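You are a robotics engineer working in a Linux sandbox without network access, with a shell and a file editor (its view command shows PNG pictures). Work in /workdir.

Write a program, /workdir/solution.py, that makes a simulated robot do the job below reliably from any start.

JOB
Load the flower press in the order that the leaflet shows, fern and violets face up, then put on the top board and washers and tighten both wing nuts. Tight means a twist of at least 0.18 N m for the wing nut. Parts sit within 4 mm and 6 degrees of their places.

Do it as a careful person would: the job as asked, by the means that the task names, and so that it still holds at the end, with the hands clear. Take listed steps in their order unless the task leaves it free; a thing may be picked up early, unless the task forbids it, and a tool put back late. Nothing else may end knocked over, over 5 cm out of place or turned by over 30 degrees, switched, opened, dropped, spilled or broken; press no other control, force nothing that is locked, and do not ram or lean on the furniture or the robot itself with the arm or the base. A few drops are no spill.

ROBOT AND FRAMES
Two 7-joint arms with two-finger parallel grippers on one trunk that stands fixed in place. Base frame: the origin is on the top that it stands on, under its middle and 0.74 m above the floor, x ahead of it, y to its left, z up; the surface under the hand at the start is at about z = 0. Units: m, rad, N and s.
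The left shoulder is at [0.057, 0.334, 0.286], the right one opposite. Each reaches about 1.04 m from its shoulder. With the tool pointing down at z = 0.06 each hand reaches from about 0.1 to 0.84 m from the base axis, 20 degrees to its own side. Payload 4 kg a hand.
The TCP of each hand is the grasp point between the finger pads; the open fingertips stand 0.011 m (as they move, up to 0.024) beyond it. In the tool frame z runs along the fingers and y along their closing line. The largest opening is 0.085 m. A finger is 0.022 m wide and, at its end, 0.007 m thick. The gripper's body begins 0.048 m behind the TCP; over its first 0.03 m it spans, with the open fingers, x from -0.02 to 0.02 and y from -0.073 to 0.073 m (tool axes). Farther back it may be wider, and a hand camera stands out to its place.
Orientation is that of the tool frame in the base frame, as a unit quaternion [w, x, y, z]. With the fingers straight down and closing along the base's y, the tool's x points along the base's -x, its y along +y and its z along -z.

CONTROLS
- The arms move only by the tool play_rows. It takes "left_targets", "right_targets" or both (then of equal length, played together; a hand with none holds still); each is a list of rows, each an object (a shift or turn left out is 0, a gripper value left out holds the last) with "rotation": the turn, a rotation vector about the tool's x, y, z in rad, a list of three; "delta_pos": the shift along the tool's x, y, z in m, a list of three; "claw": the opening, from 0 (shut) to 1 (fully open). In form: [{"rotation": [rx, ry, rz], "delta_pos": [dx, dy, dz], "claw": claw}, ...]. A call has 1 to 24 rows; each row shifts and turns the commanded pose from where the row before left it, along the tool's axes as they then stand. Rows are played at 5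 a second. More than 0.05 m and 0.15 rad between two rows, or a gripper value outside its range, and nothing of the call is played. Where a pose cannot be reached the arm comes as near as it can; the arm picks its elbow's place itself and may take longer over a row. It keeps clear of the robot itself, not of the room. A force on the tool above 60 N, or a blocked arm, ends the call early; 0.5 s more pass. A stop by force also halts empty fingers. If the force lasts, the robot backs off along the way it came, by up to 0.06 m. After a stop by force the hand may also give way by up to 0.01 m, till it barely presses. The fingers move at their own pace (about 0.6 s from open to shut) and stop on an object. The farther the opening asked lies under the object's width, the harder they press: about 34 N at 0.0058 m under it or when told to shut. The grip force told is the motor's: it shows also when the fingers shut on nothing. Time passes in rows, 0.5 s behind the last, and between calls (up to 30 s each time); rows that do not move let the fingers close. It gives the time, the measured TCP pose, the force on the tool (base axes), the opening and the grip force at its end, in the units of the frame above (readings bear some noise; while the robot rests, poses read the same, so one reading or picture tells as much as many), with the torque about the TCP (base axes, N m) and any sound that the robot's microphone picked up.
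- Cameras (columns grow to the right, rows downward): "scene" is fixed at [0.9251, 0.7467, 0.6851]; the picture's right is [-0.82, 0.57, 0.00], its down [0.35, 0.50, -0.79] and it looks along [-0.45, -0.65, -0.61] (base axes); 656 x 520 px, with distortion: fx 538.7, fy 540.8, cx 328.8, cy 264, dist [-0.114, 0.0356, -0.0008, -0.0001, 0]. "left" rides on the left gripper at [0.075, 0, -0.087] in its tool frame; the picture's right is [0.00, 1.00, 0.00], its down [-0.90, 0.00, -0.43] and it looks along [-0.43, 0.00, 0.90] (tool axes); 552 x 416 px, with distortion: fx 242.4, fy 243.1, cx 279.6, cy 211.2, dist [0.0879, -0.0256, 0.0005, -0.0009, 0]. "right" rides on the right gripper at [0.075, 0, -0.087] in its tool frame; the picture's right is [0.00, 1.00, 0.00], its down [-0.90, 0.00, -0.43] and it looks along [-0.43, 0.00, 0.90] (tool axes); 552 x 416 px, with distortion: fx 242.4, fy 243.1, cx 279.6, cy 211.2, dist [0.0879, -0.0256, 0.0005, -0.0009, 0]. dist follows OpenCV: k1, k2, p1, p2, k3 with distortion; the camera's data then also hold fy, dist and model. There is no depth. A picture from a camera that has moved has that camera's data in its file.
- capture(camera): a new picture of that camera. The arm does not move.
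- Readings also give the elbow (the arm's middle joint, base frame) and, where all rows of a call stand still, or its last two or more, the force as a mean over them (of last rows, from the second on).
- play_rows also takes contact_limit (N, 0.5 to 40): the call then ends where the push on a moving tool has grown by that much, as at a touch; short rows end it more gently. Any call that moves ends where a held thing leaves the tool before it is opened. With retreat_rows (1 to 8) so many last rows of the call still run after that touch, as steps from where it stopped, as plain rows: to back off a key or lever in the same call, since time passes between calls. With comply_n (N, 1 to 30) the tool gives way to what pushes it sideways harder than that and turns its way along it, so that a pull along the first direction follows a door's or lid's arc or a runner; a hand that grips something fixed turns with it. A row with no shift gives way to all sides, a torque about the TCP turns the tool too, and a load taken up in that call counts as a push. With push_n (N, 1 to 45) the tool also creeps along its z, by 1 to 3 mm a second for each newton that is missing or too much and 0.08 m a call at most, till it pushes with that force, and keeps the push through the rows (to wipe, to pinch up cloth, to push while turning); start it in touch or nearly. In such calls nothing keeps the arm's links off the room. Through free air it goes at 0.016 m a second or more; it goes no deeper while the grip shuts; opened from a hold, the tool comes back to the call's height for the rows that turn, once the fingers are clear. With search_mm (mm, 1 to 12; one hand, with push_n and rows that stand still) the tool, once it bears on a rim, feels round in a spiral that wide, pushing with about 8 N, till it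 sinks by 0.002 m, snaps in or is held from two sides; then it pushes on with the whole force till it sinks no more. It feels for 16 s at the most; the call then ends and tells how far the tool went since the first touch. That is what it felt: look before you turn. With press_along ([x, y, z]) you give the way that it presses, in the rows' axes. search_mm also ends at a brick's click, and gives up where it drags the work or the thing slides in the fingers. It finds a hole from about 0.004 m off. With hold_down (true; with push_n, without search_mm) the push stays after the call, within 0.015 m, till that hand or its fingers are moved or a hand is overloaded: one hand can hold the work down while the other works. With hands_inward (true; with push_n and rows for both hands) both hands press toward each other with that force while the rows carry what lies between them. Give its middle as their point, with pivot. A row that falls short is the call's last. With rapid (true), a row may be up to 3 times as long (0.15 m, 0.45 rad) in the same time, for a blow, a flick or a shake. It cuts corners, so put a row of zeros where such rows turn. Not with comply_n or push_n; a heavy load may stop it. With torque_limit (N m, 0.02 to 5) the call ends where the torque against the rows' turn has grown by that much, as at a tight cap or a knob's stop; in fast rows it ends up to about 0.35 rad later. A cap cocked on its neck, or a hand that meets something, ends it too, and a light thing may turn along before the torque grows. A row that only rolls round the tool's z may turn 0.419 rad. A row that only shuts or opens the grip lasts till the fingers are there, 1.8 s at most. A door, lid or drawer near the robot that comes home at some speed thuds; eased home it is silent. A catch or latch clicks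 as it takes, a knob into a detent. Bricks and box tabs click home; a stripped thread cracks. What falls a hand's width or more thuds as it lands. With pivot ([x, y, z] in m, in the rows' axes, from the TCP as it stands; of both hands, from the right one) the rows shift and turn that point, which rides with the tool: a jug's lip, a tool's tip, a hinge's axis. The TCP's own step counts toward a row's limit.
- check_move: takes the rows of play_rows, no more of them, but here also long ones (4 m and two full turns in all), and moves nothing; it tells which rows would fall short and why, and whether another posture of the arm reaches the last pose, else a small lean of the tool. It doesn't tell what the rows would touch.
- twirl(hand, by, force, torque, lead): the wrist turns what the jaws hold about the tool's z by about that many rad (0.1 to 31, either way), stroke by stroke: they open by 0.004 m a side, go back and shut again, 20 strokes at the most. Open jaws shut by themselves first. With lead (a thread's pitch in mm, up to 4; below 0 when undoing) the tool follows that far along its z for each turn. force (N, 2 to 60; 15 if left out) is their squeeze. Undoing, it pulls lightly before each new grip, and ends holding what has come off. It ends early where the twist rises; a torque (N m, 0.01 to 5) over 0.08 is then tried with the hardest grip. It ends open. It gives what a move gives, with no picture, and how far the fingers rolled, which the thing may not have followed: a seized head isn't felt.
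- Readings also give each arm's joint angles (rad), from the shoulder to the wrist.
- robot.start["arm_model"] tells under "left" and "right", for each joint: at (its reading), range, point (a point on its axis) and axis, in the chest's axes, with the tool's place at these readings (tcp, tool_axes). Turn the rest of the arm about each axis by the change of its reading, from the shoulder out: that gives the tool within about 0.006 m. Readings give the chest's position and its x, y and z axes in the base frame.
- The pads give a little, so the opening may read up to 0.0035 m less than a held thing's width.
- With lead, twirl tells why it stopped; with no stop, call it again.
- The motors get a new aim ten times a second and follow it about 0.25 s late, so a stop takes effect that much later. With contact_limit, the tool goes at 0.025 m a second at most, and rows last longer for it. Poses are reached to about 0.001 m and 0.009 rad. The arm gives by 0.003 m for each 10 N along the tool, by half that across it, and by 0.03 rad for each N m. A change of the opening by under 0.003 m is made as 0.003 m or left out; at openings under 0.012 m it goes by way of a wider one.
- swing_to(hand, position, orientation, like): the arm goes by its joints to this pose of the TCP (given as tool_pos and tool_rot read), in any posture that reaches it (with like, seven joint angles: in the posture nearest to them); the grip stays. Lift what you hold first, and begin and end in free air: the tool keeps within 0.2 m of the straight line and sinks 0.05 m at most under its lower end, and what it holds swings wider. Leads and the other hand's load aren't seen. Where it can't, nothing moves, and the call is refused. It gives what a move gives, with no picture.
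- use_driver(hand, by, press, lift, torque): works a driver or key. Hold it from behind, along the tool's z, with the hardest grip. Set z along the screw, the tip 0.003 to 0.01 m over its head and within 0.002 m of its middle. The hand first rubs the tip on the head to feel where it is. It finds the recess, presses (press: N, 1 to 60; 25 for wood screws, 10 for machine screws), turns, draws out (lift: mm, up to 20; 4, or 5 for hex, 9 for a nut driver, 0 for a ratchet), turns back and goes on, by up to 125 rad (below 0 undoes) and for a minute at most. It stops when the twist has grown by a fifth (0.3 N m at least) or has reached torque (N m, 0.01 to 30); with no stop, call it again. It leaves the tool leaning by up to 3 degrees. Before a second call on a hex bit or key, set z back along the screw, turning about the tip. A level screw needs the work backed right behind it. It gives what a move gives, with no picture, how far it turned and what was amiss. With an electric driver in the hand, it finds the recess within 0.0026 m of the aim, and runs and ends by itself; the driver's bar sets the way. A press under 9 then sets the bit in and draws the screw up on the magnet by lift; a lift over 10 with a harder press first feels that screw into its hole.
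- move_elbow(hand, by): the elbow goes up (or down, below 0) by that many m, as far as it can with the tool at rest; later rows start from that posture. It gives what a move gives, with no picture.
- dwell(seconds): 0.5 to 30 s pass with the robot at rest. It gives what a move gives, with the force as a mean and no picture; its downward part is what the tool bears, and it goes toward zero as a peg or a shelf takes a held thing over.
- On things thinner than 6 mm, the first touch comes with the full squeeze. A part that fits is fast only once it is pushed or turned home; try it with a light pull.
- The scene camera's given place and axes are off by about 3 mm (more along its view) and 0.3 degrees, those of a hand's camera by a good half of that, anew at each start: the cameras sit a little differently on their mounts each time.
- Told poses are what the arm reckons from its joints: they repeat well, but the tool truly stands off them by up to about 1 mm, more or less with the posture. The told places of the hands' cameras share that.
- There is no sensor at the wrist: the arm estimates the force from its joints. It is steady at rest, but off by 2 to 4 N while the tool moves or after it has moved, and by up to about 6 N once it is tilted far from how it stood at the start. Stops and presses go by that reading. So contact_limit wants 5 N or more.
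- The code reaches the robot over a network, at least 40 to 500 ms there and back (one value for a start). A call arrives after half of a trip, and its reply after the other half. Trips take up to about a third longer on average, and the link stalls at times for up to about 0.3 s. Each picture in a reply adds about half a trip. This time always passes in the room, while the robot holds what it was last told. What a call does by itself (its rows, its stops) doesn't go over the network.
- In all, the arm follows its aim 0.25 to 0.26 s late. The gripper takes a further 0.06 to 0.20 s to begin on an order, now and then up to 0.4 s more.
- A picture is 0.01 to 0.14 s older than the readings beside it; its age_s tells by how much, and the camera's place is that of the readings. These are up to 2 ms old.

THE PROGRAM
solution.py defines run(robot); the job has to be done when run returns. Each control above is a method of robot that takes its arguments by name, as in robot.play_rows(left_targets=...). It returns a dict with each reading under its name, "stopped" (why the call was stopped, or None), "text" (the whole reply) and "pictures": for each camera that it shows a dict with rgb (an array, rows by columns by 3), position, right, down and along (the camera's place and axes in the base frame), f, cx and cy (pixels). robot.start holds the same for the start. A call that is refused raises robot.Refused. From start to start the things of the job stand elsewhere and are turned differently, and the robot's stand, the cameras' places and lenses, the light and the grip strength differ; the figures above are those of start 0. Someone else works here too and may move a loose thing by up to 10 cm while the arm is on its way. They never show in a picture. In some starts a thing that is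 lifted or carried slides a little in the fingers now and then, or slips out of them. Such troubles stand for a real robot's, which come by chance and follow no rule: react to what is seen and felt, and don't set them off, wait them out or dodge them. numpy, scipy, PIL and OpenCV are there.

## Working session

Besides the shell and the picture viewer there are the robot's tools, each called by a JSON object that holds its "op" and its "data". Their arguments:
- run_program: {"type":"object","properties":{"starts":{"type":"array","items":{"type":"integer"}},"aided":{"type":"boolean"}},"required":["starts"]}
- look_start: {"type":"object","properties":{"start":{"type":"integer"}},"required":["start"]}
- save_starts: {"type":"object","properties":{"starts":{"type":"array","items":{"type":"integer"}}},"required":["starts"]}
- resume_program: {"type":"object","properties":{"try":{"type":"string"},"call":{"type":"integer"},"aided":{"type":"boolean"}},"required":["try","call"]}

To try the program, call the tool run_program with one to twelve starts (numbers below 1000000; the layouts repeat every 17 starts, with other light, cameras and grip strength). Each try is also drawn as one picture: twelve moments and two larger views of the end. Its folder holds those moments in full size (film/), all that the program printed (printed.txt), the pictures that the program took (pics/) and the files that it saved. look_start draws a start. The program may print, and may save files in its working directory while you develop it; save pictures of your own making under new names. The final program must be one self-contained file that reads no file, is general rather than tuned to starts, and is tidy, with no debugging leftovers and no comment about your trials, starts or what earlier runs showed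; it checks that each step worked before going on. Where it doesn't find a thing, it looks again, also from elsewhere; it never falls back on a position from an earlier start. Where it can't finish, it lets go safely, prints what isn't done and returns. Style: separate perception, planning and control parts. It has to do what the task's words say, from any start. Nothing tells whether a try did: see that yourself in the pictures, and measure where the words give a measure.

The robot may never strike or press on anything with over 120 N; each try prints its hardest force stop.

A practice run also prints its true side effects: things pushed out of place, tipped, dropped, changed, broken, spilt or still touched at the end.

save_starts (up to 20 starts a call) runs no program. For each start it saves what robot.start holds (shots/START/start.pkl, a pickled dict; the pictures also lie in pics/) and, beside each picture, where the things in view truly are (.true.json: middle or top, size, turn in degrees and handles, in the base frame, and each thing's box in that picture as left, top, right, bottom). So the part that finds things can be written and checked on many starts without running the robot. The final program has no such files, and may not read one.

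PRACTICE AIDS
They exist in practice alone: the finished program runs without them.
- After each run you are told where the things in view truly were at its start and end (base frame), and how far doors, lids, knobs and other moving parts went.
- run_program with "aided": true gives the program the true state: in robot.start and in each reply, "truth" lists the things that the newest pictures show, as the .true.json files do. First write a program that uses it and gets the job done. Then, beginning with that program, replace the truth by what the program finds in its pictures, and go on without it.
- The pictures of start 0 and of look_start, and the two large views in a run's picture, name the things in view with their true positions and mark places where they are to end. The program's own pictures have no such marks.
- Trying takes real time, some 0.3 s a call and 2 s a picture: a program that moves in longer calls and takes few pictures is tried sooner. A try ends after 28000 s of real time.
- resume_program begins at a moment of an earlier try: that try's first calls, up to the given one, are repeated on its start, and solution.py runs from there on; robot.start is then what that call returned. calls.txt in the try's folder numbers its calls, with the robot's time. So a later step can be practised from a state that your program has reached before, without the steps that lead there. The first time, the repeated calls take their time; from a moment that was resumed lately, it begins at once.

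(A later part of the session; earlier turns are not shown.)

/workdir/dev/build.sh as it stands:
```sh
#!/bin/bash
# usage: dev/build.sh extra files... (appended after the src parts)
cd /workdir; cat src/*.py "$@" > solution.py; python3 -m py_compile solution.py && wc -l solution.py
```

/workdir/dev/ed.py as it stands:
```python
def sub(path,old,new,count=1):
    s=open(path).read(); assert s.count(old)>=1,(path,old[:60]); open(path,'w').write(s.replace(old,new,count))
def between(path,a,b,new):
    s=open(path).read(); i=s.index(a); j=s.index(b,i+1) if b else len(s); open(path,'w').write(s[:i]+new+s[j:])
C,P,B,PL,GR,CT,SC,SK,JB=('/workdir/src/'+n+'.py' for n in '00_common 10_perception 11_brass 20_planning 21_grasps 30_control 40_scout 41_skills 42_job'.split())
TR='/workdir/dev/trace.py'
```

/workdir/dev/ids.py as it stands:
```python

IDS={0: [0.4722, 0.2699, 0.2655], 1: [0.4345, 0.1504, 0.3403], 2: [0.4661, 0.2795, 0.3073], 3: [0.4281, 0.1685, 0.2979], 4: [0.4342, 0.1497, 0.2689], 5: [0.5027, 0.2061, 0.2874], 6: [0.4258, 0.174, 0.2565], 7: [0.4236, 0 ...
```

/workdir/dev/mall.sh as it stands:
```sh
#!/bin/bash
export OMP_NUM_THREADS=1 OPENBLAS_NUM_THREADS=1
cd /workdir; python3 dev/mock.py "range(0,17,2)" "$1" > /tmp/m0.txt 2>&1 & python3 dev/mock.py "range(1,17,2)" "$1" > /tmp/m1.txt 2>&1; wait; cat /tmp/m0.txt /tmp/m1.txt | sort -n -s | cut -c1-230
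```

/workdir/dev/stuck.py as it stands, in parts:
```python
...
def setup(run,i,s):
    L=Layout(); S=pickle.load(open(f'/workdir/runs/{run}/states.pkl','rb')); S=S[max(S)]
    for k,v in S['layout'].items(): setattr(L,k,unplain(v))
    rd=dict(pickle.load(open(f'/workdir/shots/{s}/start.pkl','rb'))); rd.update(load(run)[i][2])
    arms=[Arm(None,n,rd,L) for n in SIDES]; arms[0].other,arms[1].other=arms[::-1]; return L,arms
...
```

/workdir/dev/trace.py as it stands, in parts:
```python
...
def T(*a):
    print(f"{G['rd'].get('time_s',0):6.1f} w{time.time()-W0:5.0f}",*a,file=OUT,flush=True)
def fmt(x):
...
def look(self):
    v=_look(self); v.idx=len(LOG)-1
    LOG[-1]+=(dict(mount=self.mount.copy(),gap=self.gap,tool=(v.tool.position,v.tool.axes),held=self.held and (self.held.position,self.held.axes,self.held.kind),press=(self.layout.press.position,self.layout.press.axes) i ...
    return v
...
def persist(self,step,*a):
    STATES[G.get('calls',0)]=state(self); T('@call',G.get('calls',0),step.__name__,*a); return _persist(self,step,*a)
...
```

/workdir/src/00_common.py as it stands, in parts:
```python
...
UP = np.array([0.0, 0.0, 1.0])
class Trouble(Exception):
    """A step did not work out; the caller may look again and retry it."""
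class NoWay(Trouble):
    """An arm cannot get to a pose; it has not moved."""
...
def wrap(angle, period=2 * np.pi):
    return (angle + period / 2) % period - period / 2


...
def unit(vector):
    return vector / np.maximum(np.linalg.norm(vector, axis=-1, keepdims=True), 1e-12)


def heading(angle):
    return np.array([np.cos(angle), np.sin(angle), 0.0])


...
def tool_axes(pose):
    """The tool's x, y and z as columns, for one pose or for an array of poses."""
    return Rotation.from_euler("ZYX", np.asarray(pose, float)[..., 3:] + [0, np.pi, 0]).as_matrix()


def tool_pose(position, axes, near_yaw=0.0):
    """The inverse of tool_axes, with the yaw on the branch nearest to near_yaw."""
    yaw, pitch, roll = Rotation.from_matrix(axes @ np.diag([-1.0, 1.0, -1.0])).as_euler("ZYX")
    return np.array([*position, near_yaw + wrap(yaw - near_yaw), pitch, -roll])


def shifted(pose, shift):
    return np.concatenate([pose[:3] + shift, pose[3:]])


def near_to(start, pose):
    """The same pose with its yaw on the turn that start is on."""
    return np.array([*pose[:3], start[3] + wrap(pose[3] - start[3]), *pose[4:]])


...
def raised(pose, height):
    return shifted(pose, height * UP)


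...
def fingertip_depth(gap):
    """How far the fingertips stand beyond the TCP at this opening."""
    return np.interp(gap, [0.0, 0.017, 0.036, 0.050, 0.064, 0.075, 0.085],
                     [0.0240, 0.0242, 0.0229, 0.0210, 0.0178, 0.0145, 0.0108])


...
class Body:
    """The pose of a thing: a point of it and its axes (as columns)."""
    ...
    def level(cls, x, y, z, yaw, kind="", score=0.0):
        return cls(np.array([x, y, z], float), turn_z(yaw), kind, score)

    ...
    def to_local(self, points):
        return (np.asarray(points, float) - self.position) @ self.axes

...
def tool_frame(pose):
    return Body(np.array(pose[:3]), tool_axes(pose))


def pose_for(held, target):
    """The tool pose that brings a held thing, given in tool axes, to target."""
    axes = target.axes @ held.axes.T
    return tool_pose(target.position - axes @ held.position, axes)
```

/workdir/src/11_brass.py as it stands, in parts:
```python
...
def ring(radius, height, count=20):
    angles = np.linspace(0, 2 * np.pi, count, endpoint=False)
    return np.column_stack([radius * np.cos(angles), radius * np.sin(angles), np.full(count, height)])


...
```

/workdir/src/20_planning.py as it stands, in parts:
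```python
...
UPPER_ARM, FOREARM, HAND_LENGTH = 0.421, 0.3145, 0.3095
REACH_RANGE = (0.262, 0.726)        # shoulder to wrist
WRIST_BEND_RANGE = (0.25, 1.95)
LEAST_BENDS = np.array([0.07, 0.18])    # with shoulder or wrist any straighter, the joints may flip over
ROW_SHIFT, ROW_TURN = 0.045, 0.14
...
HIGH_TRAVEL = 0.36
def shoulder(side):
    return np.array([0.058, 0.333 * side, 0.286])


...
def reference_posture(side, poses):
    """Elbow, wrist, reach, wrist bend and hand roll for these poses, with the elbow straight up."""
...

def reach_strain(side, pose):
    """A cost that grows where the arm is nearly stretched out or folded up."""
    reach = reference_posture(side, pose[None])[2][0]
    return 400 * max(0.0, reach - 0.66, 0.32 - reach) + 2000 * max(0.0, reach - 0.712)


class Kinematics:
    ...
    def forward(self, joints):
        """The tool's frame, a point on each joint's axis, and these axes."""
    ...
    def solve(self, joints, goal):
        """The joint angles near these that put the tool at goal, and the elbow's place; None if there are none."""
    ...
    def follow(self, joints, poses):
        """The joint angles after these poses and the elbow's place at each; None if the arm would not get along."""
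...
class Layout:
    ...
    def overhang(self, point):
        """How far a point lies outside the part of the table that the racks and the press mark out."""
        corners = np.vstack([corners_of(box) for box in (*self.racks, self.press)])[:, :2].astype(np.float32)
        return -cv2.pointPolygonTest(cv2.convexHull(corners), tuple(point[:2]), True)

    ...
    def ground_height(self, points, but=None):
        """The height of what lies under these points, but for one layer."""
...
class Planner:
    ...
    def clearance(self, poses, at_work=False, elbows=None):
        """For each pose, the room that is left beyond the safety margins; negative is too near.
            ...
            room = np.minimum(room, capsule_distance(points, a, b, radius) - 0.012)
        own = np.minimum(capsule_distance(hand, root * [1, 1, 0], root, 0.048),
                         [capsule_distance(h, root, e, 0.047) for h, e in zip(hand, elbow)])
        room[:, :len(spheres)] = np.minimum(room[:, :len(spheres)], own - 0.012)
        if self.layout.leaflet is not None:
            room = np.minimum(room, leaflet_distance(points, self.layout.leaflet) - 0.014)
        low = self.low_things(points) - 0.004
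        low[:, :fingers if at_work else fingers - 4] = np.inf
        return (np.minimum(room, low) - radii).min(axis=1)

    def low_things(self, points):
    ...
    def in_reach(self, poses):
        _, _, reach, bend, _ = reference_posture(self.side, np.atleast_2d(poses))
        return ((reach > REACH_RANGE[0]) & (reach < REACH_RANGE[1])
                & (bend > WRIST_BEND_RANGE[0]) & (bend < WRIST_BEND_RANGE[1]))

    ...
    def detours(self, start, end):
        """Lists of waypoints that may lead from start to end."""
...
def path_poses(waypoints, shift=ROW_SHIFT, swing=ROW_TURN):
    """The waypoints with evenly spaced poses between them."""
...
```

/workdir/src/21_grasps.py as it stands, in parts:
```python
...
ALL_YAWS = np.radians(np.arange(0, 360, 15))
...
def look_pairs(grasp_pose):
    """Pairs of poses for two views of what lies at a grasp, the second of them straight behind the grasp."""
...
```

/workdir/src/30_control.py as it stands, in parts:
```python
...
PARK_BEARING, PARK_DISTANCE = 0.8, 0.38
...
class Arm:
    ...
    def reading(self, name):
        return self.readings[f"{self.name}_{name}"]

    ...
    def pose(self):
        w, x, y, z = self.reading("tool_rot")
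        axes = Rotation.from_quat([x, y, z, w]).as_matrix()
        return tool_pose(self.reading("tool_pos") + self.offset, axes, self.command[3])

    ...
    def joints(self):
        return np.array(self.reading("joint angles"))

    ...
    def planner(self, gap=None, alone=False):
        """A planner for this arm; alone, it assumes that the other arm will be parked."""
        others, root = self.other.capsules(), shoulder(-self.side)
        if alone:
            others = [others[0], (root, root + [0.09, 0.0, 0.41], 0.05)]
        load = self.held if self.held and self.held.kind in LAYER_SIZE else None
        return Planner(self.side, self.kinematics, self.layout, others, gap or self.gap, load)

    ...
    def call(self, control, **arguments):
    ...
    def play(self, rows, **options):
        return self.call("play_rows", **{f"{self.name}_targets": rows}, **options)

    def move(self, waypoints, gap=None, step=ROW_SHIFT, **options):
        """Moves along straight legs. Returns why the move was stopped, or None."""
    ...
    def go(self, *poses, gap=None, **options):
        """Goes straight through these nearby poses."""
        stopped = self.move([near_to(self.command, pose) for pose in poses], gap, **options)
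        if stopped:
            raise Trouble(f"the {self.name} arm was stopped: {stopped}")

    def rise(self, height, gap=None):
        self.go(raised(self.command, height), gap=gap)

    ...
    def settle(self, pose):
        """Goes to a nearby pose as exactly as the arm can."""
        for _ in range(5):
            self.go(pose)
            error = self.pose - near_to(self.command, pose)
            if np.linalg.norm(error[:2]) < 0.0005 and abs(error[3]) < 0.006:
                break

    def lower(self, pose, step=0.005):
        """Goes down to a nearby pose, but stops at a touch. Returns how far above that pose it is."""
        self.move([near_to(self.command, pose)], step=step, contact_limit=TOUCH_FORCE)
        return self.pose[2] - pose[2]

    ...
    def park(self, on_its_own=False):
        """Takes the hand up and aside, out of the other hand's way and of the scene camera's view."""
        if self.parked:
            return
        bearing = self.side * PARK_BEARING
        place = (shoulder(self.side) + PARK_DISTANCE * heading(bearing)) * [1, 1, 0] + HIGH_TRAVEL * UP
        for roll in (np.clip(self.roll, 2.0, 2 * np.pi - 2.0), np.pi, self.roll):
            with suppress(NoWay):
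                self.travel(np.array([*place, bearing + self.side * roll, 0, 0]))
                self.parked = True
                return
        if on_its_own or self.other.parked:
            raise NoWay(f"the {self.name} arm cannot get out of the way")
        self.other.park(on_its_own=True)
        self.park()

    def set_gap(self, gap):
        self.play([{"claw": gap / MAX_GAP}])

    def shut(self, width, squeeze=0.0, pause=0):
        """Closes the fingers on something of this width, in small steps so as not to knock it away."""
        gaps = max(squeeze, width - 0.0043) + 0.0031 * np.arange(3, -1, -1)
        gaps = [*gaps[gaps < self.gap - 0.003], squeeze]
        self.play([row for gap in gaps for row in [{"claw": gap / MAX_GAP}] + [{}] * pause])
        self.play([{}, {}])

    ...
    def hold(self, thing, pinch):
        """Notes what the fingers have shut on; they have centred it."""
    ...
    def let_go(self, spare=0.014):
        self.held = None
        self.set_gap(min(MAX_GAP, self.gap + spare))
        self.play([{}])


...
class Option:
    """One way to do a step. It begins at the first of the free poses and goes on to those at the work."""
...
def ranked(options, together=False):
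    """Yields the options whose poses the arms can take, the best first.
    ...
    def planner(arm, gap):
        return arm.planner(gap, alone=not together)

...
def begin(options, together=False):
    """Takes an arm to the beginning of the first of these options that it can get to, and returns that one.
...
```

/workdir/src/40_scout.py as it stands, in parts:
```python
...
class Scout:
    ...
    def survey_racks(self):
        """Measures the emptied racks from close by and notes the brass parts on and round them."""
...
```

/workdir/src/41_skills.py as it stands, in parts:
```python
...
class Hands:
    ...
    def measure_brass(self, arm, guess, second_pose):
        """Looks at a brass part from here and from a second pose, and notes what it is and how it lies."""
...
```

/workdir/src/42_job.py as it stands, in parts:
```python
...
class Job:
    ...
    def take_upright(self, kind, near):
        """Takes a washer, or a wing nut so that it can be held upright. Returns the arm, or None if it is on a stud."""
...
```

```bash
cd /workdir; rm -rf src_bak4; cp -r src src_bak4; python3 - <<'E'
exec(open('/workdir/dev/ed.py').read())
sub(PL,'''WRIST_BEND_RANGE = (0.25, 1.95)
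''','''WRIST_OUT = 0.21                    # with the wrist any nearer to straight over the shoulder, the elbow swings aside
WRIST_BEND_RANGE = (0.25, 1.95)
''')
sub(PL,'''        return (np.minimum(room, low) - radii).min(axis=1)
''','''        upright = np.linalg.norm((wrist - root)[:, :2], axis=1) - WRIST_OUT
        return np.minimum((np.minimum(room, low) - radii).min(axis=1), upright)
''')
E
python3 dev/stuck.py; grep -n "clearance(" src/*.py | cut -c1-170
```

```text
036_start5 [ 0.26 -0.21  0.26 -2.09 -0.1  -0.  ] [ 1.37  0.65  0.4   1.12 -0.33  1.37 -2.05] room [109.36] [109.36] right [ 0.33 -0.6   0.36  1.21  0.   -0.  ]
  4.283185307179586 [170.] []
  3.141592653589793 [170.] []
  5.1875926535897925 [160.25] []
036_start16 [ 0.18  0.36  0.29 -1.04  0.2  -0.01] [-1.14  0.83 -2.41  2.2   0.44  1.8   2.73] room [-55.3] [-55.3] right [ 0.32 -0.61  0.36 -2.79  0.    0.  ]
  2.0 [159.21] [[[0.32, 0.61, 0.36, 2.8]]]
  3.141592653589793 [170.] [[[0.32, 0.61, 0.36, 3.94]]]
  0.40659265358979324 [170.] [[[0.32, 0.61, 0.36, 1.21]]]
src/20_planning.py:216:    def clearance(self, poses, at_work=False, elbows=None):
src/20_planning.py:271:        return bool(self.in_reach(poses).all() and self.clearance(poses, at_work).min() > 0)
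src/20_planning.py:287:        if self.clearance(poses, at_work).min() < slack:
src/20_planning.py:290:        return followed[0] if followed and self.clearance(poses, at_work, followed[1]).min() > slack - 0.006 else None
src/20_planning.py:308:        room = np.where(self.in_reach(around), self.clearance(around), -np.inf)
src/20_planning.py:309:        return [around[room.argmax()]] * int(self.clearance(pose)[0] < min(0.02, room.max()))
src/20_planning.py:313:        slack = min(0.0, self.clearance([start, goal]).min() - 0.001)
src/20_planning.py:321:                free = (way for way in ways if self.clearance(path_poses(way, 0.04, 0.3)).min() > slack)
src/20_planning.py:331:        slack = min(0.0, self.clearance(waypoints, at_work=True).min()) - 0.004
src/41_skills.py:269:                for pose, room in zip(poses, planner.clearance(poses, at_work=True)) if room > 0
```

```bash
cd /workdir; cp src_bak4/20_planning.py src/; cat > /tmp/s2.py <<'E'
__name__='x'
exec(open('/workdir/dev/stuck.py').read())
L,(a,b)=setup('036_start5',235,5); pl=a.planner(); bearing=0.8; place=(shoulder(1)+PARK_DISTANCE*heading(bearing))*[1,1,0]+HIGH_TRAVEL*UP
start=a.command; goal=np.array([*place,bearing+4.28,0,0]); goal=near_to(start,goal); print(start,goal)
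ways=sorted(([start,*w,goal] for w in pl.detours(start,goal)),key=path_cost); n=0
for w in ways:
    poses=path_poses(w,0.025,0.15)
    if pl.clearance(poses).min()<0: continue
    f=pl.kinematics.follow(a.joints,poses); n+=1
    if n<40: print(n,[np.round(x[:3],2).tolist() for x in w[1:-1]],f and (f[0],round(pl.clearance(poses,False,f[1]).min()*1000)), np.linalg.norm((reference_posture(1,poses)[1]-shoulder(1))[:,:2],axis=1).min().round(2))
E
python3 /tmp/s2.py
```

```text
[ 0.26 -0.21  0.26 -2.09 -0.1  -0.  ] [ 0.32  0.61  0.36 -1.2   0.    0.  ]
1 [] None 0.24
2 [[0.3, 0.36, 0.36]] None 0.24
3 [[0.3, 0.36, 0.36]] None 0.24
4 [[0.3, 0.36, 0.36]] None 0.24
5 [[0.3, 0.36, 0.36]] None 0.24
6 [[0.3, 0.18, 0.36]] None 0.25
7 [[0.3, 0.18, 0.36]] None 0.25
8 [[0.3, 0.18, 0.36]] None 0.25
9 [[0.3, 0.18, 0.36]] None 0.25
10 [[0.3, 0.18, 0.36]] None 0.25
11 [[0.3, 0.18, 0.36]] None 0.25
12 [[0.3, 0.0, 0.36]] None 0.25
13 [[0.3, 0.0, 0.36]] None 0.25
14 [[0.3, 0.0, 0.36]] None 0.25
15 [[0.3, 0.0, 0.36]] None 0.25
16 [[0.42, 0.36, 0.36]] None 0.34
17 [[0.42, 0.36, 0.36]] None 0.34
18 [[0.42, 0.36, 0.36]] None 0.34
19 [[0.42, 0.36, 0.36]] None 0.34
20 [[0.3, 0.36, 0.36]] None 0.24
21 [[0.3, 0.36, 0.36]] None 0.24
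22 [[0.42, 0.18, 0.36]] None 0.32
23 [[0.42, 0.18, 0.36]] None 0.32
24 [[0.42, 0.18, 0.36]] None 0.32
25 [[0.42, 0.18, 0.36]] None 0.32
26 [[0.42, 0.18, 0.36]] None 0.32
27 [[0.42, 0.18, 0.36]] None 0.32
28 [[0.42, 0.36, 0.36]] None 0.34
29 [[0.42, 0.36, 0.36]] None 0.34
30 [[0.3, 0.0, 0.36]] None 0.25
31 [[0.3, 0.0, 0.36]] None 0.25
32 [[0.42, 0.0, 0.36]] None 0.3
33 [[0.42, 0.0, 0.36]] None 0.3
34 [[0.42, 0.0, 0.36]] None 0.3
35 [[0.42, 0.0, 0.36]] None 0.3
36 [[0.3, -0.18, 0.36]] None 0.26
37 [[0.3, -0.18, 0.36]] None 0.26
38 [[0.42, 0.0, 0.36]] None 0.3
39 [[0.42, 0.0, 0.36]] None 0.3
```

```bash
cd /workdir; cat >> /tmp/s2.py <<'E'
for via in ([0.42,0.18,0.36],[0.55,0.18,0.26]):
  w=[start,np.array([*via,-1.6,0,0]),goal]; poses=path_poses(w,0.025,0.15); j=a.joints
  for k,p in enumerate(poses):
    s=pl.kinematics.solve(j,tool_frame(p))
    if s is None: print('fail',k,p); break
    j=s[0]
    if k%5==0 or k==len(poses)-1: print(k,p[:4],j,s[1])
E
python3 /tmp/s2.py | tail -24; grep -n "PARK" src/*.py
```

```text
34 [[0.42, 0.0, 0.36]] None 0.3
35 [[0.42, 0.0, 0.36]] None 0.3
36 [[0.3, -0.18, 0.36]] None 0.26
37 [[0.3, -0.18, 0.36]] None 0.26
38 [[0.42, 0.0, 0.36]] None 0.3
39 [[0.42, 0.0, 0.36]] None 0.3
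0 [ 0.26 -0.21  0.26 -2.09] [ 1.37  0.65  0.4   1.12 -0.33  1.37 -2.05] [0.12 0.08 0.62]
5 [ 0.31 -0.1   0.29 -1.95] [ 1.32  0.45  0.47  1.37 -0.27  1.33 -2.02] [0.11 0.15 0.66]
10 [ 0.35  0.01  0.32 -1.82] [ 1.22  0.3   0.56  1.5  -0.2   1.36 -1.97] [0.11 0.21 0.69]
15 [ 0.39  0.11  0.34 -1.68] [ 1.07  0.22  0.65  1.53 -0.15  1.43 -1.87] [0.11 0.25 0.7 ]
20 [ 0.41  0.23  0.36 -1.56] [ 0.92  0.13  0.75  1.58 -0.09  1.47 -1.75] [0.1  0.29 0.7 ]
25 [ 0.38  0.35  0.36 -1.45] [ 0.8   0.    0.86  1.69 -0.    1.45 -1.63] [0.07 0.33 0.71]
30 [ 0.36  0.46  0.36 -1.34] [ 0.61  0.    1.06  1.69 -0.    1.45 -1.35] [0.07 0.33 0.71]
35 [ 0.33  0.58  0.36 -1.23] [ 0.21  0.22  1.23  1.57 -0.21  1.49 -0.89] [0.16 0.32 0.69]
36 [ 0.32  0.61  0.36 -1.2 ] [ 0.11  0.27  1.22  1.54 -0.26  1.51 -0.82] [0.18 0.33 0.69]
0 [ 0.26 -0.21  0.26 -2.09] [ 1.37  0.65  0.4   1.12 -0.33  1.37 -2.05] [0.12 0.08 0.62]
5 [ 0.33 -0.11  0.26 -1.97] [ 1.25  0.53  0.46  1.34 -0.3   1.3  -1.95] [0.13 0.13 0.65]
10 [ 0.41 -0.02  0.26 -1.84] [ 1.09  0.47  0.52  1.45 -0.29  1.27 -1.83] [0.16 0.16 0.66]
15 [ 0.48  0.08  0.26 -1.72] [ 0.89  0.48  0.58  1.44 -0.29  1.29 -1.7 ] [0.19 0.18 0.66]
20 [ 0.55  0.18  0.26 -1.6 ] [ 0.66  0.56  0.63  1.33 -0.32  1.35 -1.57] [0.24 0.2  0.64]
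25 [ 0.49  0.29  0.29 -1.5 ] [ 0.59  0.37  0.7   1.56 -0.24  1.31 -1.5 ] [0.19 0.25 0.68]
30 [ 0.44  0.39  0.31 -1.4 ] [ 0.47  0.22  0.8   1.66 -0.16  1.33 -1.39] [0.15 0.29 0.7 ]
35 [ 0.38  0.5   0.33 -1.3 ] [ 0.28  0.15  0.91  1.66 -0.12  1.39 -1.2 ] [0.13 0.32 0.7 ]
40 [ 0.32  0.61  0.36 -1.2 ] [-0.01  0.22  1.02  1.54 -0.19  1.49 -0.9 ] [0.16 0.34 0.7 ]
src/30_control.py:15:PARK_BEARING, PARK_DISTANCE = 0.8, 0.38
src/30_control.py:200:        bearing = self.side * PARK_BEARING
src/30_control.py:201:        place = (shoulder(self.side) + PARK_DISTANCE * heading(bearing)) * [1, 1, 0] + HIGH_TRAVEL * UP
```

```bash
cd /workdir; python3 - <<'E'
exec(open('/workdir/dev/ed.py').read())
sub(PL,'''def reach_strain(side, pose):''','''def upper_arm_lean(side, poses):
    """How far the upper arm leans out toward the hand. Where it would lean back, the elbow swings aside instead."""
    elbow, wrist = (points[:, :2] - shoulder(side)[:2] for points in reference_posture(side, np.atleast_2d(poses))[:2])
    return np.sum(elbow * unit(wrist), axis=1) / UPPER_ARM


def reach_strain(side, pose):''')
sub(PL,'''        return ((reach > REACH_RANGE[0]) & (reach < REACH_RANGE[1])
                & (bend''','''        return ((reach > REACH_RANGE[0]) & (reach < REACH_RANGE[1]) & (upper_arm_lean(self.side, poses) > 0.1)
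                & (bend''')
sub(PL,'''        slack = min(0.0, self.clearance([start, goal]).min() - 0.001)
''','''        def is_free(way):
            poses = path_poses(way, 0.04, 0.3)
            return upper_arm_lean(self.side, poses).min() > least_lean and self.clearance(poses).min() > slack

        slack = min(0.0, self.clearance([start, goal]).min() - 0.001)
        least_lean = min(0.06, upper_arm_lean(self.side, [start, goal]).min() - 0.01)
''')
sub(PL,'''                free = (way for way in ways if self.clearance(path_poses(way, 0.04, 0.3)).min() > slack)
                options.append(zip(itertools.repeat(25 * max(0.0, last_joint - 2.5)), itertools.islice(free, tries)))
''','''                free = itertools.islice(filter(is_free, ways), tries)
                options.append(zip(itertools.repeat(25 * max(0.0, last_joint - 2.5)), free))
''')
sub(CT,'''        if on_its_own or self.other.parked:
            raise NoWay(f"the {self.name} arm cannot get out of the way")
        self.other.park(on_its_own=True)
        self.park()
''','''        if not (on_its_own or self.other.parked):
            self.other.park(on_its_own=True)
            return self.park()
        self.swing_to(np.array([*place, bearing + self.side * np.pi, 0, 0]))
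        self.parked = True

    def swing_to(self, pose):
        """Gets out of a posture from which no way is found: up above everything, then over by the joints."""
        self.move([raised(self.command, max(0.0, HIGH_TRAVEL - self.command[2]))])
        if self.command[2] < HIGH_TRAVEL - 0.03:
            raise NoWay(f"the {self.name} arm cannot get out of the way")
        x, y, z, w = Rotation.from_matrix(tool_axes(pose)).as_quat()
        self.call("swing_to", hand=self.name, position=pose[:3].tolist(), orientation=[w, x, y, z],
                  like=[-self.side * PARK_BEARING, *PARK_JOINTS])
        self.command = self.pose
''')
sub(CT,'''PARK_BEARING, PARK_DISTANCE = 0.8, 0.38
''','''PARK_BEARING, PARK_DISTANCE = 0.8, 0.38
PARK_JOINTS = (0.16, 0.0, 1.52, 0.0, 1.46, 0.0)     # those after the first
''')
E
python3 dev/stuck.py; python3 - <<'E'
__name__='x'
exec(open('/workdir/dev/stuck.py').read())
L,arms=setup('036_start5',235,5)
for a in arms:
    b=a.side*PARK_BEARING; place=(shoulder(a.side)+PARK_DISTANCE*heading(b))*[1,1,0]+HIGH_TRAVEL*UP
    q=np.array([-a.side*PARK_BEARING,*PARK_JOINTS]); t=a.kinematics.forward(q)[0]; print(place,b+a.side*np.pi,tool_pose(t.position,t.axes),a.kinematics.solve(q,tool_frame(np.array([*place,b+a.side*np.pi,0,0]))))
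E
(dev/mall.sh "[0]" > /tmp/mall0.txt 2>&1 &)
```

```text
036_start5 [ 0.26 -0.21  0.26 -2.09 -0.1  -0.  ] [ 1.37  0.65  0.4   1.12 -0.33  1.37 -2.05] room [109.36] [109.36] right [ 0.33 -0.6   0.36  1.21  0.   -0.  ]
  4.283185307179586 [172.03] [[[0.55, 0.18, 0.36, -1.64], [0.32, 0.61, 0.36, -1.2]]]
  3.141592653589793 [173.39] [[[0.42, 0.36, 0.36, -2.22], [0.32, 0.61, 0.36, -2.34]]]
  5.1875926535897925 [160.25] [[[0.55, 0.18, 0.36, -1.19], [0.32, 0.61, 0.36, -0.3]]]
036_start16 [ 0.18  0.36  0.29 -1.04  0.2  -0.01] [-1.14  0.83 -2.41  2.2   0.44  1.8   2.73] room [11.21] [-21.56] right [ 0.32 -0.61  0.36 -2.79  0.    0.  ]
  2.0 [159.21] []
  3.141592653589793 [172.68] []
  0.40659265358979324 [184.35] []
[0.32 0.61 0.36] 3.941592653589793 [ 0.33  0.6   0.36 -2.34  0.    0.  ] (array([-0.81,  0.16,  0.  ,  1.51, -0.  ,  1.47,  0.01]), array([0.1 , 0.38, 0.7 ]))
[ 0.32 -0.61  0.36] -3.941592653589793 [ 0.32 -0.06  0.36 -2.34  0.   -0.  ] None
```

```bash
cd /workdir; python3 - <<'E'
exec(open('/workdir/dev/ed.py').read())
sub(CT,'''PARK_JOINTS = (0.16, 0.0, 1.52, 0.0, 1.46, 0.0)     # those after the first
''','''PARK_JOINTS = [-PARK_BEARING, 0.16, 0.0, 1.51, 0.0, 1.47, 0.0]
''')
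sub(CT,'''orientation=[w, x, y, z],
                  like=[-self.side * PARK_BEARING, *PARK_JOINTS])''','''orientation=[w, x, y, z], like=PARK_JOINTS)''')
sub(CT,'''        if not (on_its_own or self.other.parked):
            self.other.park(on_its_own=True)
            return self.park()
        self.swing_to(np.array([*place, bearing + self.side * np.pi, 0, 0]))
        self.parked = True
''','''        if on_its_own or self.other.parked:
            self.swing_to(np.array([*place, bearing + self.side * np.pi, 0, 0]))
            self.parked = True
        else:
            self.other.park(on_its_own=True)
            self.park()
''')
E
python3 - <<'E'
__name__='x'
exec(open('/workdir/dev/stuck.py').read())
L,arms=setup('036_start5',235,5)
for a in arms:
    b=a.side*PARK_BEARING; place=(shoulder(a.side)+PARK_DISTANCE*heading(b))*[1,1,0]+HIGH_TRAVEL*UP
    q=np.array(PARK_JOINTS); print(a.kinematics.solve(q,tool_frame(np.array([*place,b+a.side*np.pi,0,0]))))
E
cat > dev/exp10.py <<'E'

# ---- dev: washer on the bare table, corner pinch and what it survives ----
def which():
    p=np.array(G['job'].scout.robot.start['left_tool_pos']); return min(IDS,key=lambda s:np.linalg.norm(p-IDS[s]))
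def main(robot):
    job=Job(robot); job.persist(job.prepare); h=job.hands; L=job.layout
    job.scout.survey_racks(); arm=job.take_upright('washer',np.array([0.5,0,0]))
    cands=[np.array([x,y,0.]) for x in np.arange(0.25,0.72,0.02) for y in np.arange(-0.4,0.41,0.02)]
    def free(p):
        pts=p+np.vstack([ring(0.045,0),ring(0.02,0)])
        return L.ground_height(pts).max()<=0 and L.leaflet.to_local(p)[2]>0.15 and L.overhang(p)<-0.04
    spot=min((p for p in cands if free(p)),key=lambda p:np.linalg.norm(p-[0.5,0.1*arm.side,0]))
    def drop(arm):
        poses=[pose_for(arm.held,Body.level(*spot[:2],0.008,y)) for y in ALL_YAWS[::2]]
        o=begin(ranked([Option(arm,[raised(q,0.08)],[q]) for q in poses])); arm.go(o.work[0]); arm.let_go(); arm.rise(0.08)
    drop(arm); last=spot
    rng=np.random.default_rng(which()); V=list(itertools.product((0.2,0.34,0.5),(0.0006,0.0018,0.003,0.0042),(0.0142,0.015),(0,1))); rng.shuffle(V)
    yaw0=arm.command[3]; w=0.018
    def st(): return f"z{(arm.pose[2]-G['z'])*1000:.1f} g{arm.gap*1000:.1f} f{arm.reading('finger_force')}"
    for pitch,off,final,harden in V[:40]:
        try:
            part=None
            for k in range(4):
                guess=Body.level(*last[:2],0,0,'washer'); h.scout.brass[:]=[guess]
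                p1,p2=look_pairs(np.array([*last[:2],0.025,yaw0,0,0]))[0]; arm.go(p1,gap=0.065)
                with suppress(NotThere): part=h.measure_brass(arm,guess,p2)
                if part and part.kind=='washer' and part.tilt<0.2: break
                if part: T('### stands',fmt(part)); last=part.position*[1,1,0]
                part=None; d=heading(yaw0+np.pi/2*(1+k)); p=np.array([*last[:2],0.035,yaw0,0,0])
                arm.go(raised(shifted(p,-0.02*d),0.03),gap=0.0); arm.go(shifted(p,-0.02*d)); arm.go(shifted(p,0.01*d),step=0.006); arm.rise(0.04)
            if part is None: T('### lost'); break
            c=part.position*[1,1,0]; T('### moved',round(np.linalg.norm(c-last)*1000)); last=c
            if np.linalg.norm(c-spot)>0.03:
                d=unit(spot-c); p=np.array([*c[:2],0.0235,np.arctan2(d[1],d[0])+np.pi/2,0,0]); p[3]=yaw0+wrap(p[3]-yaw0,np.pi)
                arm.go(raised(p,0.02),gap=0.0); arm.lower(raised(p,-0.003),step=0.002); arm.go(shifted(raised(arm.command,-0.001),spot-c),step=0.01); arm.rise(0.05); last=spot; T('### dragged'); continue
            pose=np.array([c[0],c[1],0,yaw0,pitch,0]); A=tool_axes(pose); s=min((1,-1),key=lambda s:(A@[s*0.011,0,0])[2])
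            corner=A@[s*0.011,0,fingertip_depth(w)]; back=corner*[1,1,0]-off*unit((A@[s,0,0])*[1,1,0])
            pose=shifted(pose,-back-corner[2]*UP)
            arm.go(raised(pose,0.03),gap=0.026); arm.settle(raised(pose,0.008)); arm.lower(raised(pose,-0.009),step=0.0015)
            G['z']=z=arm.pose[2]+fingertip_depth(0.018)-fingertip_depth(0.026)
            arm.go(np.array([*pose[:2],z-0.0007,*pose[3:]])); v=arm.look(); e=(arm.pose-pose)[:3]@heading(yaw0)*1000
            log=[f'V{v.idx} e{e:.1f}',st()]; arm.shut(w,final,3); log.append(st()); out='miss'
            if arm.grips and arm.gap>0.012:
                arm.hold(part,0.0); t0=G['rd']['time_s']
                def test(name,f):
                    G['now']=name; f(); log.append(f"{name}@{G['rd']['time_s']-t0:.0f}:{arm.gap*1000:.1f}/{arm.reading('finger_force'):.0f}")
                    if not arm.grips or arm.gap<0.012: raise Trouble('gone')
                def there_and_back(d):
                    p=arm.command.copy(); arm.go(p+d); arm.go(p)
                try:
                    test('lift',lambda:arm.go(raised(arm.command,0.006),step=0.002)); arm.rise(0.012)
                    if harden: test('hard',lambda:arm.play([{'claw':0.0},{},{}]))
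                    tests=[('wait',lambda:arm.call('dwell',seconds=5)),('shift',lambda:there_and_back(np.array([0.06,0,0,0,0,0]))),
                           ('yaw',lambda:there_and_back(np.array([0,0,0,0.8,0,0]))),('pitch',lambda:there_and_back(np.array([0,0,0,0,-pitch,0])))]
                    for i in rng.permutation(4): test(*tests[i])
                    test('up',lambda:there_and_back(np.array([0,0,0.09,0,0,0]))); out='OK'
                    arm.go(shifted(raised(pose,0.003),spot-c)); last=spot
                except Trouble: out='lost:'+G['now']
            arm.held=None; arm.set_gap(0.03); arm.command=arm.pose; arm.rise(0.04)
            T('###',out,pitch,off,final,harden,' | '.join(log)); print(out[0],end='')
        except Trouble as e: T('### trouble',e); arm.held=None; arm.command=arm.pose; arm.rise(0.03,gap=0.06)
    arm.go(raised(arm.command,0.1)); arm.swing_to(np.array([0.32,0.61*arm.side,0.36,arm.side*(0.8+np.pi),0,0])); T('swung',fmt(arm.pose),arm.joints)
G['main']=main
E
sleep 170; cat /tmp/mall0.txt;  dev/build.sh dev/trace.py dev/ids.py dev/exp10.py
```

```text
(array([-0.81,  0.16,  0.  ,  1.51, -0.  ,  1.47,  0.01]), array([0.1 , 0.38, 0.7 ]))
(array([-0.81,  0.16,  0.  ,  1.51, -0.  ,  1.47,  0.01]), array([ 0.1 , -0.38,  0.7 ]))
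0 0 ok  t747 cpu17 chk68 sw0 y0.61 [] []
1 0 ok  t742 cpu17 chk68 sw0 y0.58 [] []
2 0 ok  t832 cpu27 chk77 sw0 y0.51 ['sweep'] ['Trouble: the right arm was stopped: meets the pole.']
3 0 ok  t758 cpu17 chk70 sw0 y0.61 [] []
4 0 ok  t766 cpu17 chk70 sw0 y0.61 [] []
5 0 ok  t713 cpu13 chk64 sw0 y0.51 [] []
6 0 ok  t747 cpu16 chk67 sw0 y0.51 [] []
7 0 ok  t743 cpu15 chk66 sw0 y0.57 [] []
8 0 ok  t749 cpu16 chk68 sw0 y0.52 [] []
9 0 ok  t812 cpu21 chk76 sw0 y0.57 ['sweep'] []
10 0 ok  t785 cpu20 chk71 sw0 y0.50 [] []
11 0 ok  t778 cpu19 chk71 sw0 y0.53 [] []
12 0 ok  t793 cpu19 chk82 sw0 y0.59 [] ['Trouble: stroke stopped.']
13 0 ok  t749 cpu17 chk67 sw0 y0.51 [] []
14 0 ok  t757 cpu17 chk68 sw0 y0.54 [] []
15 0 ok  t737 cpu16 chk69 sw0 y0.56 [] ['Trouble: the right arm finds no free way.']
16 0 ok  t745 cpu16 chk67 sw0 y0.51 [] []
2791 solution.py
```

```bash
cd /workdir; cat dev/exp10.py; wc -l src/*.py solution.py
```

```text
# ---- dev: washer on the bare table, corner pinch and what it survives ----
def which():
    p=np.array(G['job'].scout.robot.start['left_tool_pos']); return min(IDS,key=lambda s:np.linalg.norm(p-IDS[s]))
def main(robot):
    job=Job(robot); job.persist(job.prepare); h=job.hands; L=job.layout
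    job.scout.survey_racks(); arm=job.take_upright('washer',np.array([0.5,0,0]))
    cands=[np.array([x,y,0.]) for x in np.arange(0.25,0.72,0.02) for y in np.arange(-0.4,0.41,0.02)]
    def free(p):
        pts=p+np.vstack([ring(0.045,0),ring(0.02,0)])
        return L.ground_height(pts).max()<=0 and L.leaflet.to_local(p)[2]>0.15 and L.overhang(p)<-0.04
    spot=min((p for p in cands if free(p)),key=lambda p:np.linalg.norm(p-[0.5,0.1*arm.side,0]))
    def drop(arm):
        poses=[pose_for(arm.held,Body.level(*spot[:2],0.008,y)) for y in ALL_YAWS[::2]]
        o=begin(ranked([Option(arm,[raised(q,0.08)],[q]) for q in poses])); arm.go(o.work[0]); arm.let_go(); arm.rise(0.08)
    drop(arm); last=spot
    rng=np.random.default_rng(which()); V=list(itertools.product((0.2,0.34,0.5),(0.0006,0.0018,0.003,0.0042),(0.0142,0.015),(0,1))); rng.shuffle(V)
    yaw0=arm.command[3]; w=0.018
    def st(): return f"z{(arm.pose[2]-G['z'])*1000:.1f} g{arm.gap*1000:.1f} f{arm.reading('finger_force')}"
    for pitch,off,final,harden in V[:40]:
        try:
            part=None
            for k in range(4):
                guess=Body.level(*last[:2],0,0,'washer'); h.scout.brass[:]=[guess]
                p1,p2=look_pairs(np.array([*last[:2],0.025,yaw0,0,0]))[0]; arm.go(p1,gap=0.065)
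                with suppress(NotThere): part=h.measure_brass(arm,guess,p2)
                if part and part.kind=='washer' and part.tilt<0.2: break
                if part: T('### stands',fmt(part)); last=part.position*[1,1,0]
                part=None; d=heading(yaw0+np.pi/2*(1+k)); p=np.array([*last[:2],0.035,yaw0,0,0])
                arm.go(raised(shifted(p,-0.02*d),0.03),gap=0.0); arm.go(shifted(p,-0.02*d)); arm.go(shifted(p,0.01*d),step=0.006); arm.rise(0.04)
            if part is None: T('### lost'); break
            c=part.position*[1,1,0]; T('### moved',round(np.linalg.norm(c-last)*1000)); last=c
            if np.linalg.norm(c-spot)>0.03:
                d=unit(spot-c); p=np.array([*c[:2],0.0235,np.arctan2(d[1],d[0])+np.pi/2,0,0]); p[3]=yaw0+wrap(p[3]-yaw0,np.pi)
                arm.go(raised(p,0.02),gap=0.0); arm.lower(raised(p,-0.003),step=0.002); arm.go(shifted(raised(arm.command,-0.001),spot-c),step=0.01); arm.rise(0.05); last=spot; T('### dragged'); continue
            pose=np.array([c[0],c[1],0,yaw0,pitch,0]); A=tool_axes(pose); s=min((1,-1),key=lambda s:(A@[s*0.011,0,0])[2])
            corner=A@[s*0.011,0,fingertip_depth(w)]; back=corner*[1,1,0]-off*unit((A@[s,0,0])*[1,1,0])
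            pose=shifted(pose,-back-corner[2]*UP)
            arm.go(raised(pose,0.03),gap=0.026); arm.settle(raised(pose,0.008)); arm.lower(raised(pose,-0.009),step=0.0015)
            G['z']=z=arm.pose[2]+fingertip_depth(0.018)-fingertip_depth(0.026)
            arm.go(np.array([*pose[:2],z-0.0007,*pose[3:]])); v=arm.look(); e=(arm.pose-pose)[:3]@heading(yaw0)*1000
            log=[f'V{v.idx} e{e:.1f}',st()]; arm.shut(w,final,3); log.append(st()); out='miss'
            if arm.grips and arm.gap>0.012:
                arm.hold(part,0.0); t0=G['rd']['time_s']
                def test(name,f):
                    G['now']=name; f(); log.append(f"{name}@{G['rd']['time_s']-t0:.0f}:{arm.gap*1000:.1f}/{arm.reading('finger_force'):.0f}")
                    if not arm.grips or arm.gap<0.012: raise Trouble('gone')
                def there_and_back(d):
                    p=arm.command.copy(); arm.go(p+d); arm.go(p)
                try:
                    test('lift',lambda:arm.go(raised(arm.command,0.006),step=0.002)); arm.rise(0.012)
                    if harden: test('hard',lambda:arm.play([{'claw':0.0},{},{}]))
                    tests=[('wait',lambda:arm.call('dwell',seconds=5)),('shift',lambda:there_and_back(np.array([0.06,0,0,0,0,0]))),
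                           ('yaw',lambda:there_and_back(np.array([0,0,0,0.8,0,0]))),('pitch',lambda:there_and_back(np.array([0,0,0,0,-pitch,0])))]
                    for i in rng.permutation(4): test(*tests[i])
                    test('up',lambda:there_and_back(np.array([0,0,0.09,0,0,0]))); out='OK'
                    arm.go(shifted(raised(pose,0.003),spot-c)); last=spot
                except Trouble: out='lost:'+G['now']
            arm.held=None; arm.set_gap(0.03); arm.command=arm.pose; arm.rise(0.04)
            T('###',out,pitch,off,final,harden,' | '.join(log)); print(out[0],end='')
        except Trouble as e: T('### trouble',e); arm.held=None; arm.command=arm.pose; arm.rise(0.03,gap=0.06)
    arm.go(raised(arm.command,0.1)); arm.swing_to(np.array([0.32,0.61*arm.side,0.36,arm.side*(0.8+np.pi),0,0])); T('swung',fmt(arm.pose),arm.joints)
G['main']=main
   193 src/00_common.py
   471 src/10_perception.py
   188 src/11_brass.py
   381 src/20_planning.py
   277 src/21_grasps.py
   400 src/30_control.py
   245 src/40_scout.py
   310 src/41_skills.py
   161 src/42_job.py
  2791 solution.py
  5417 total
```

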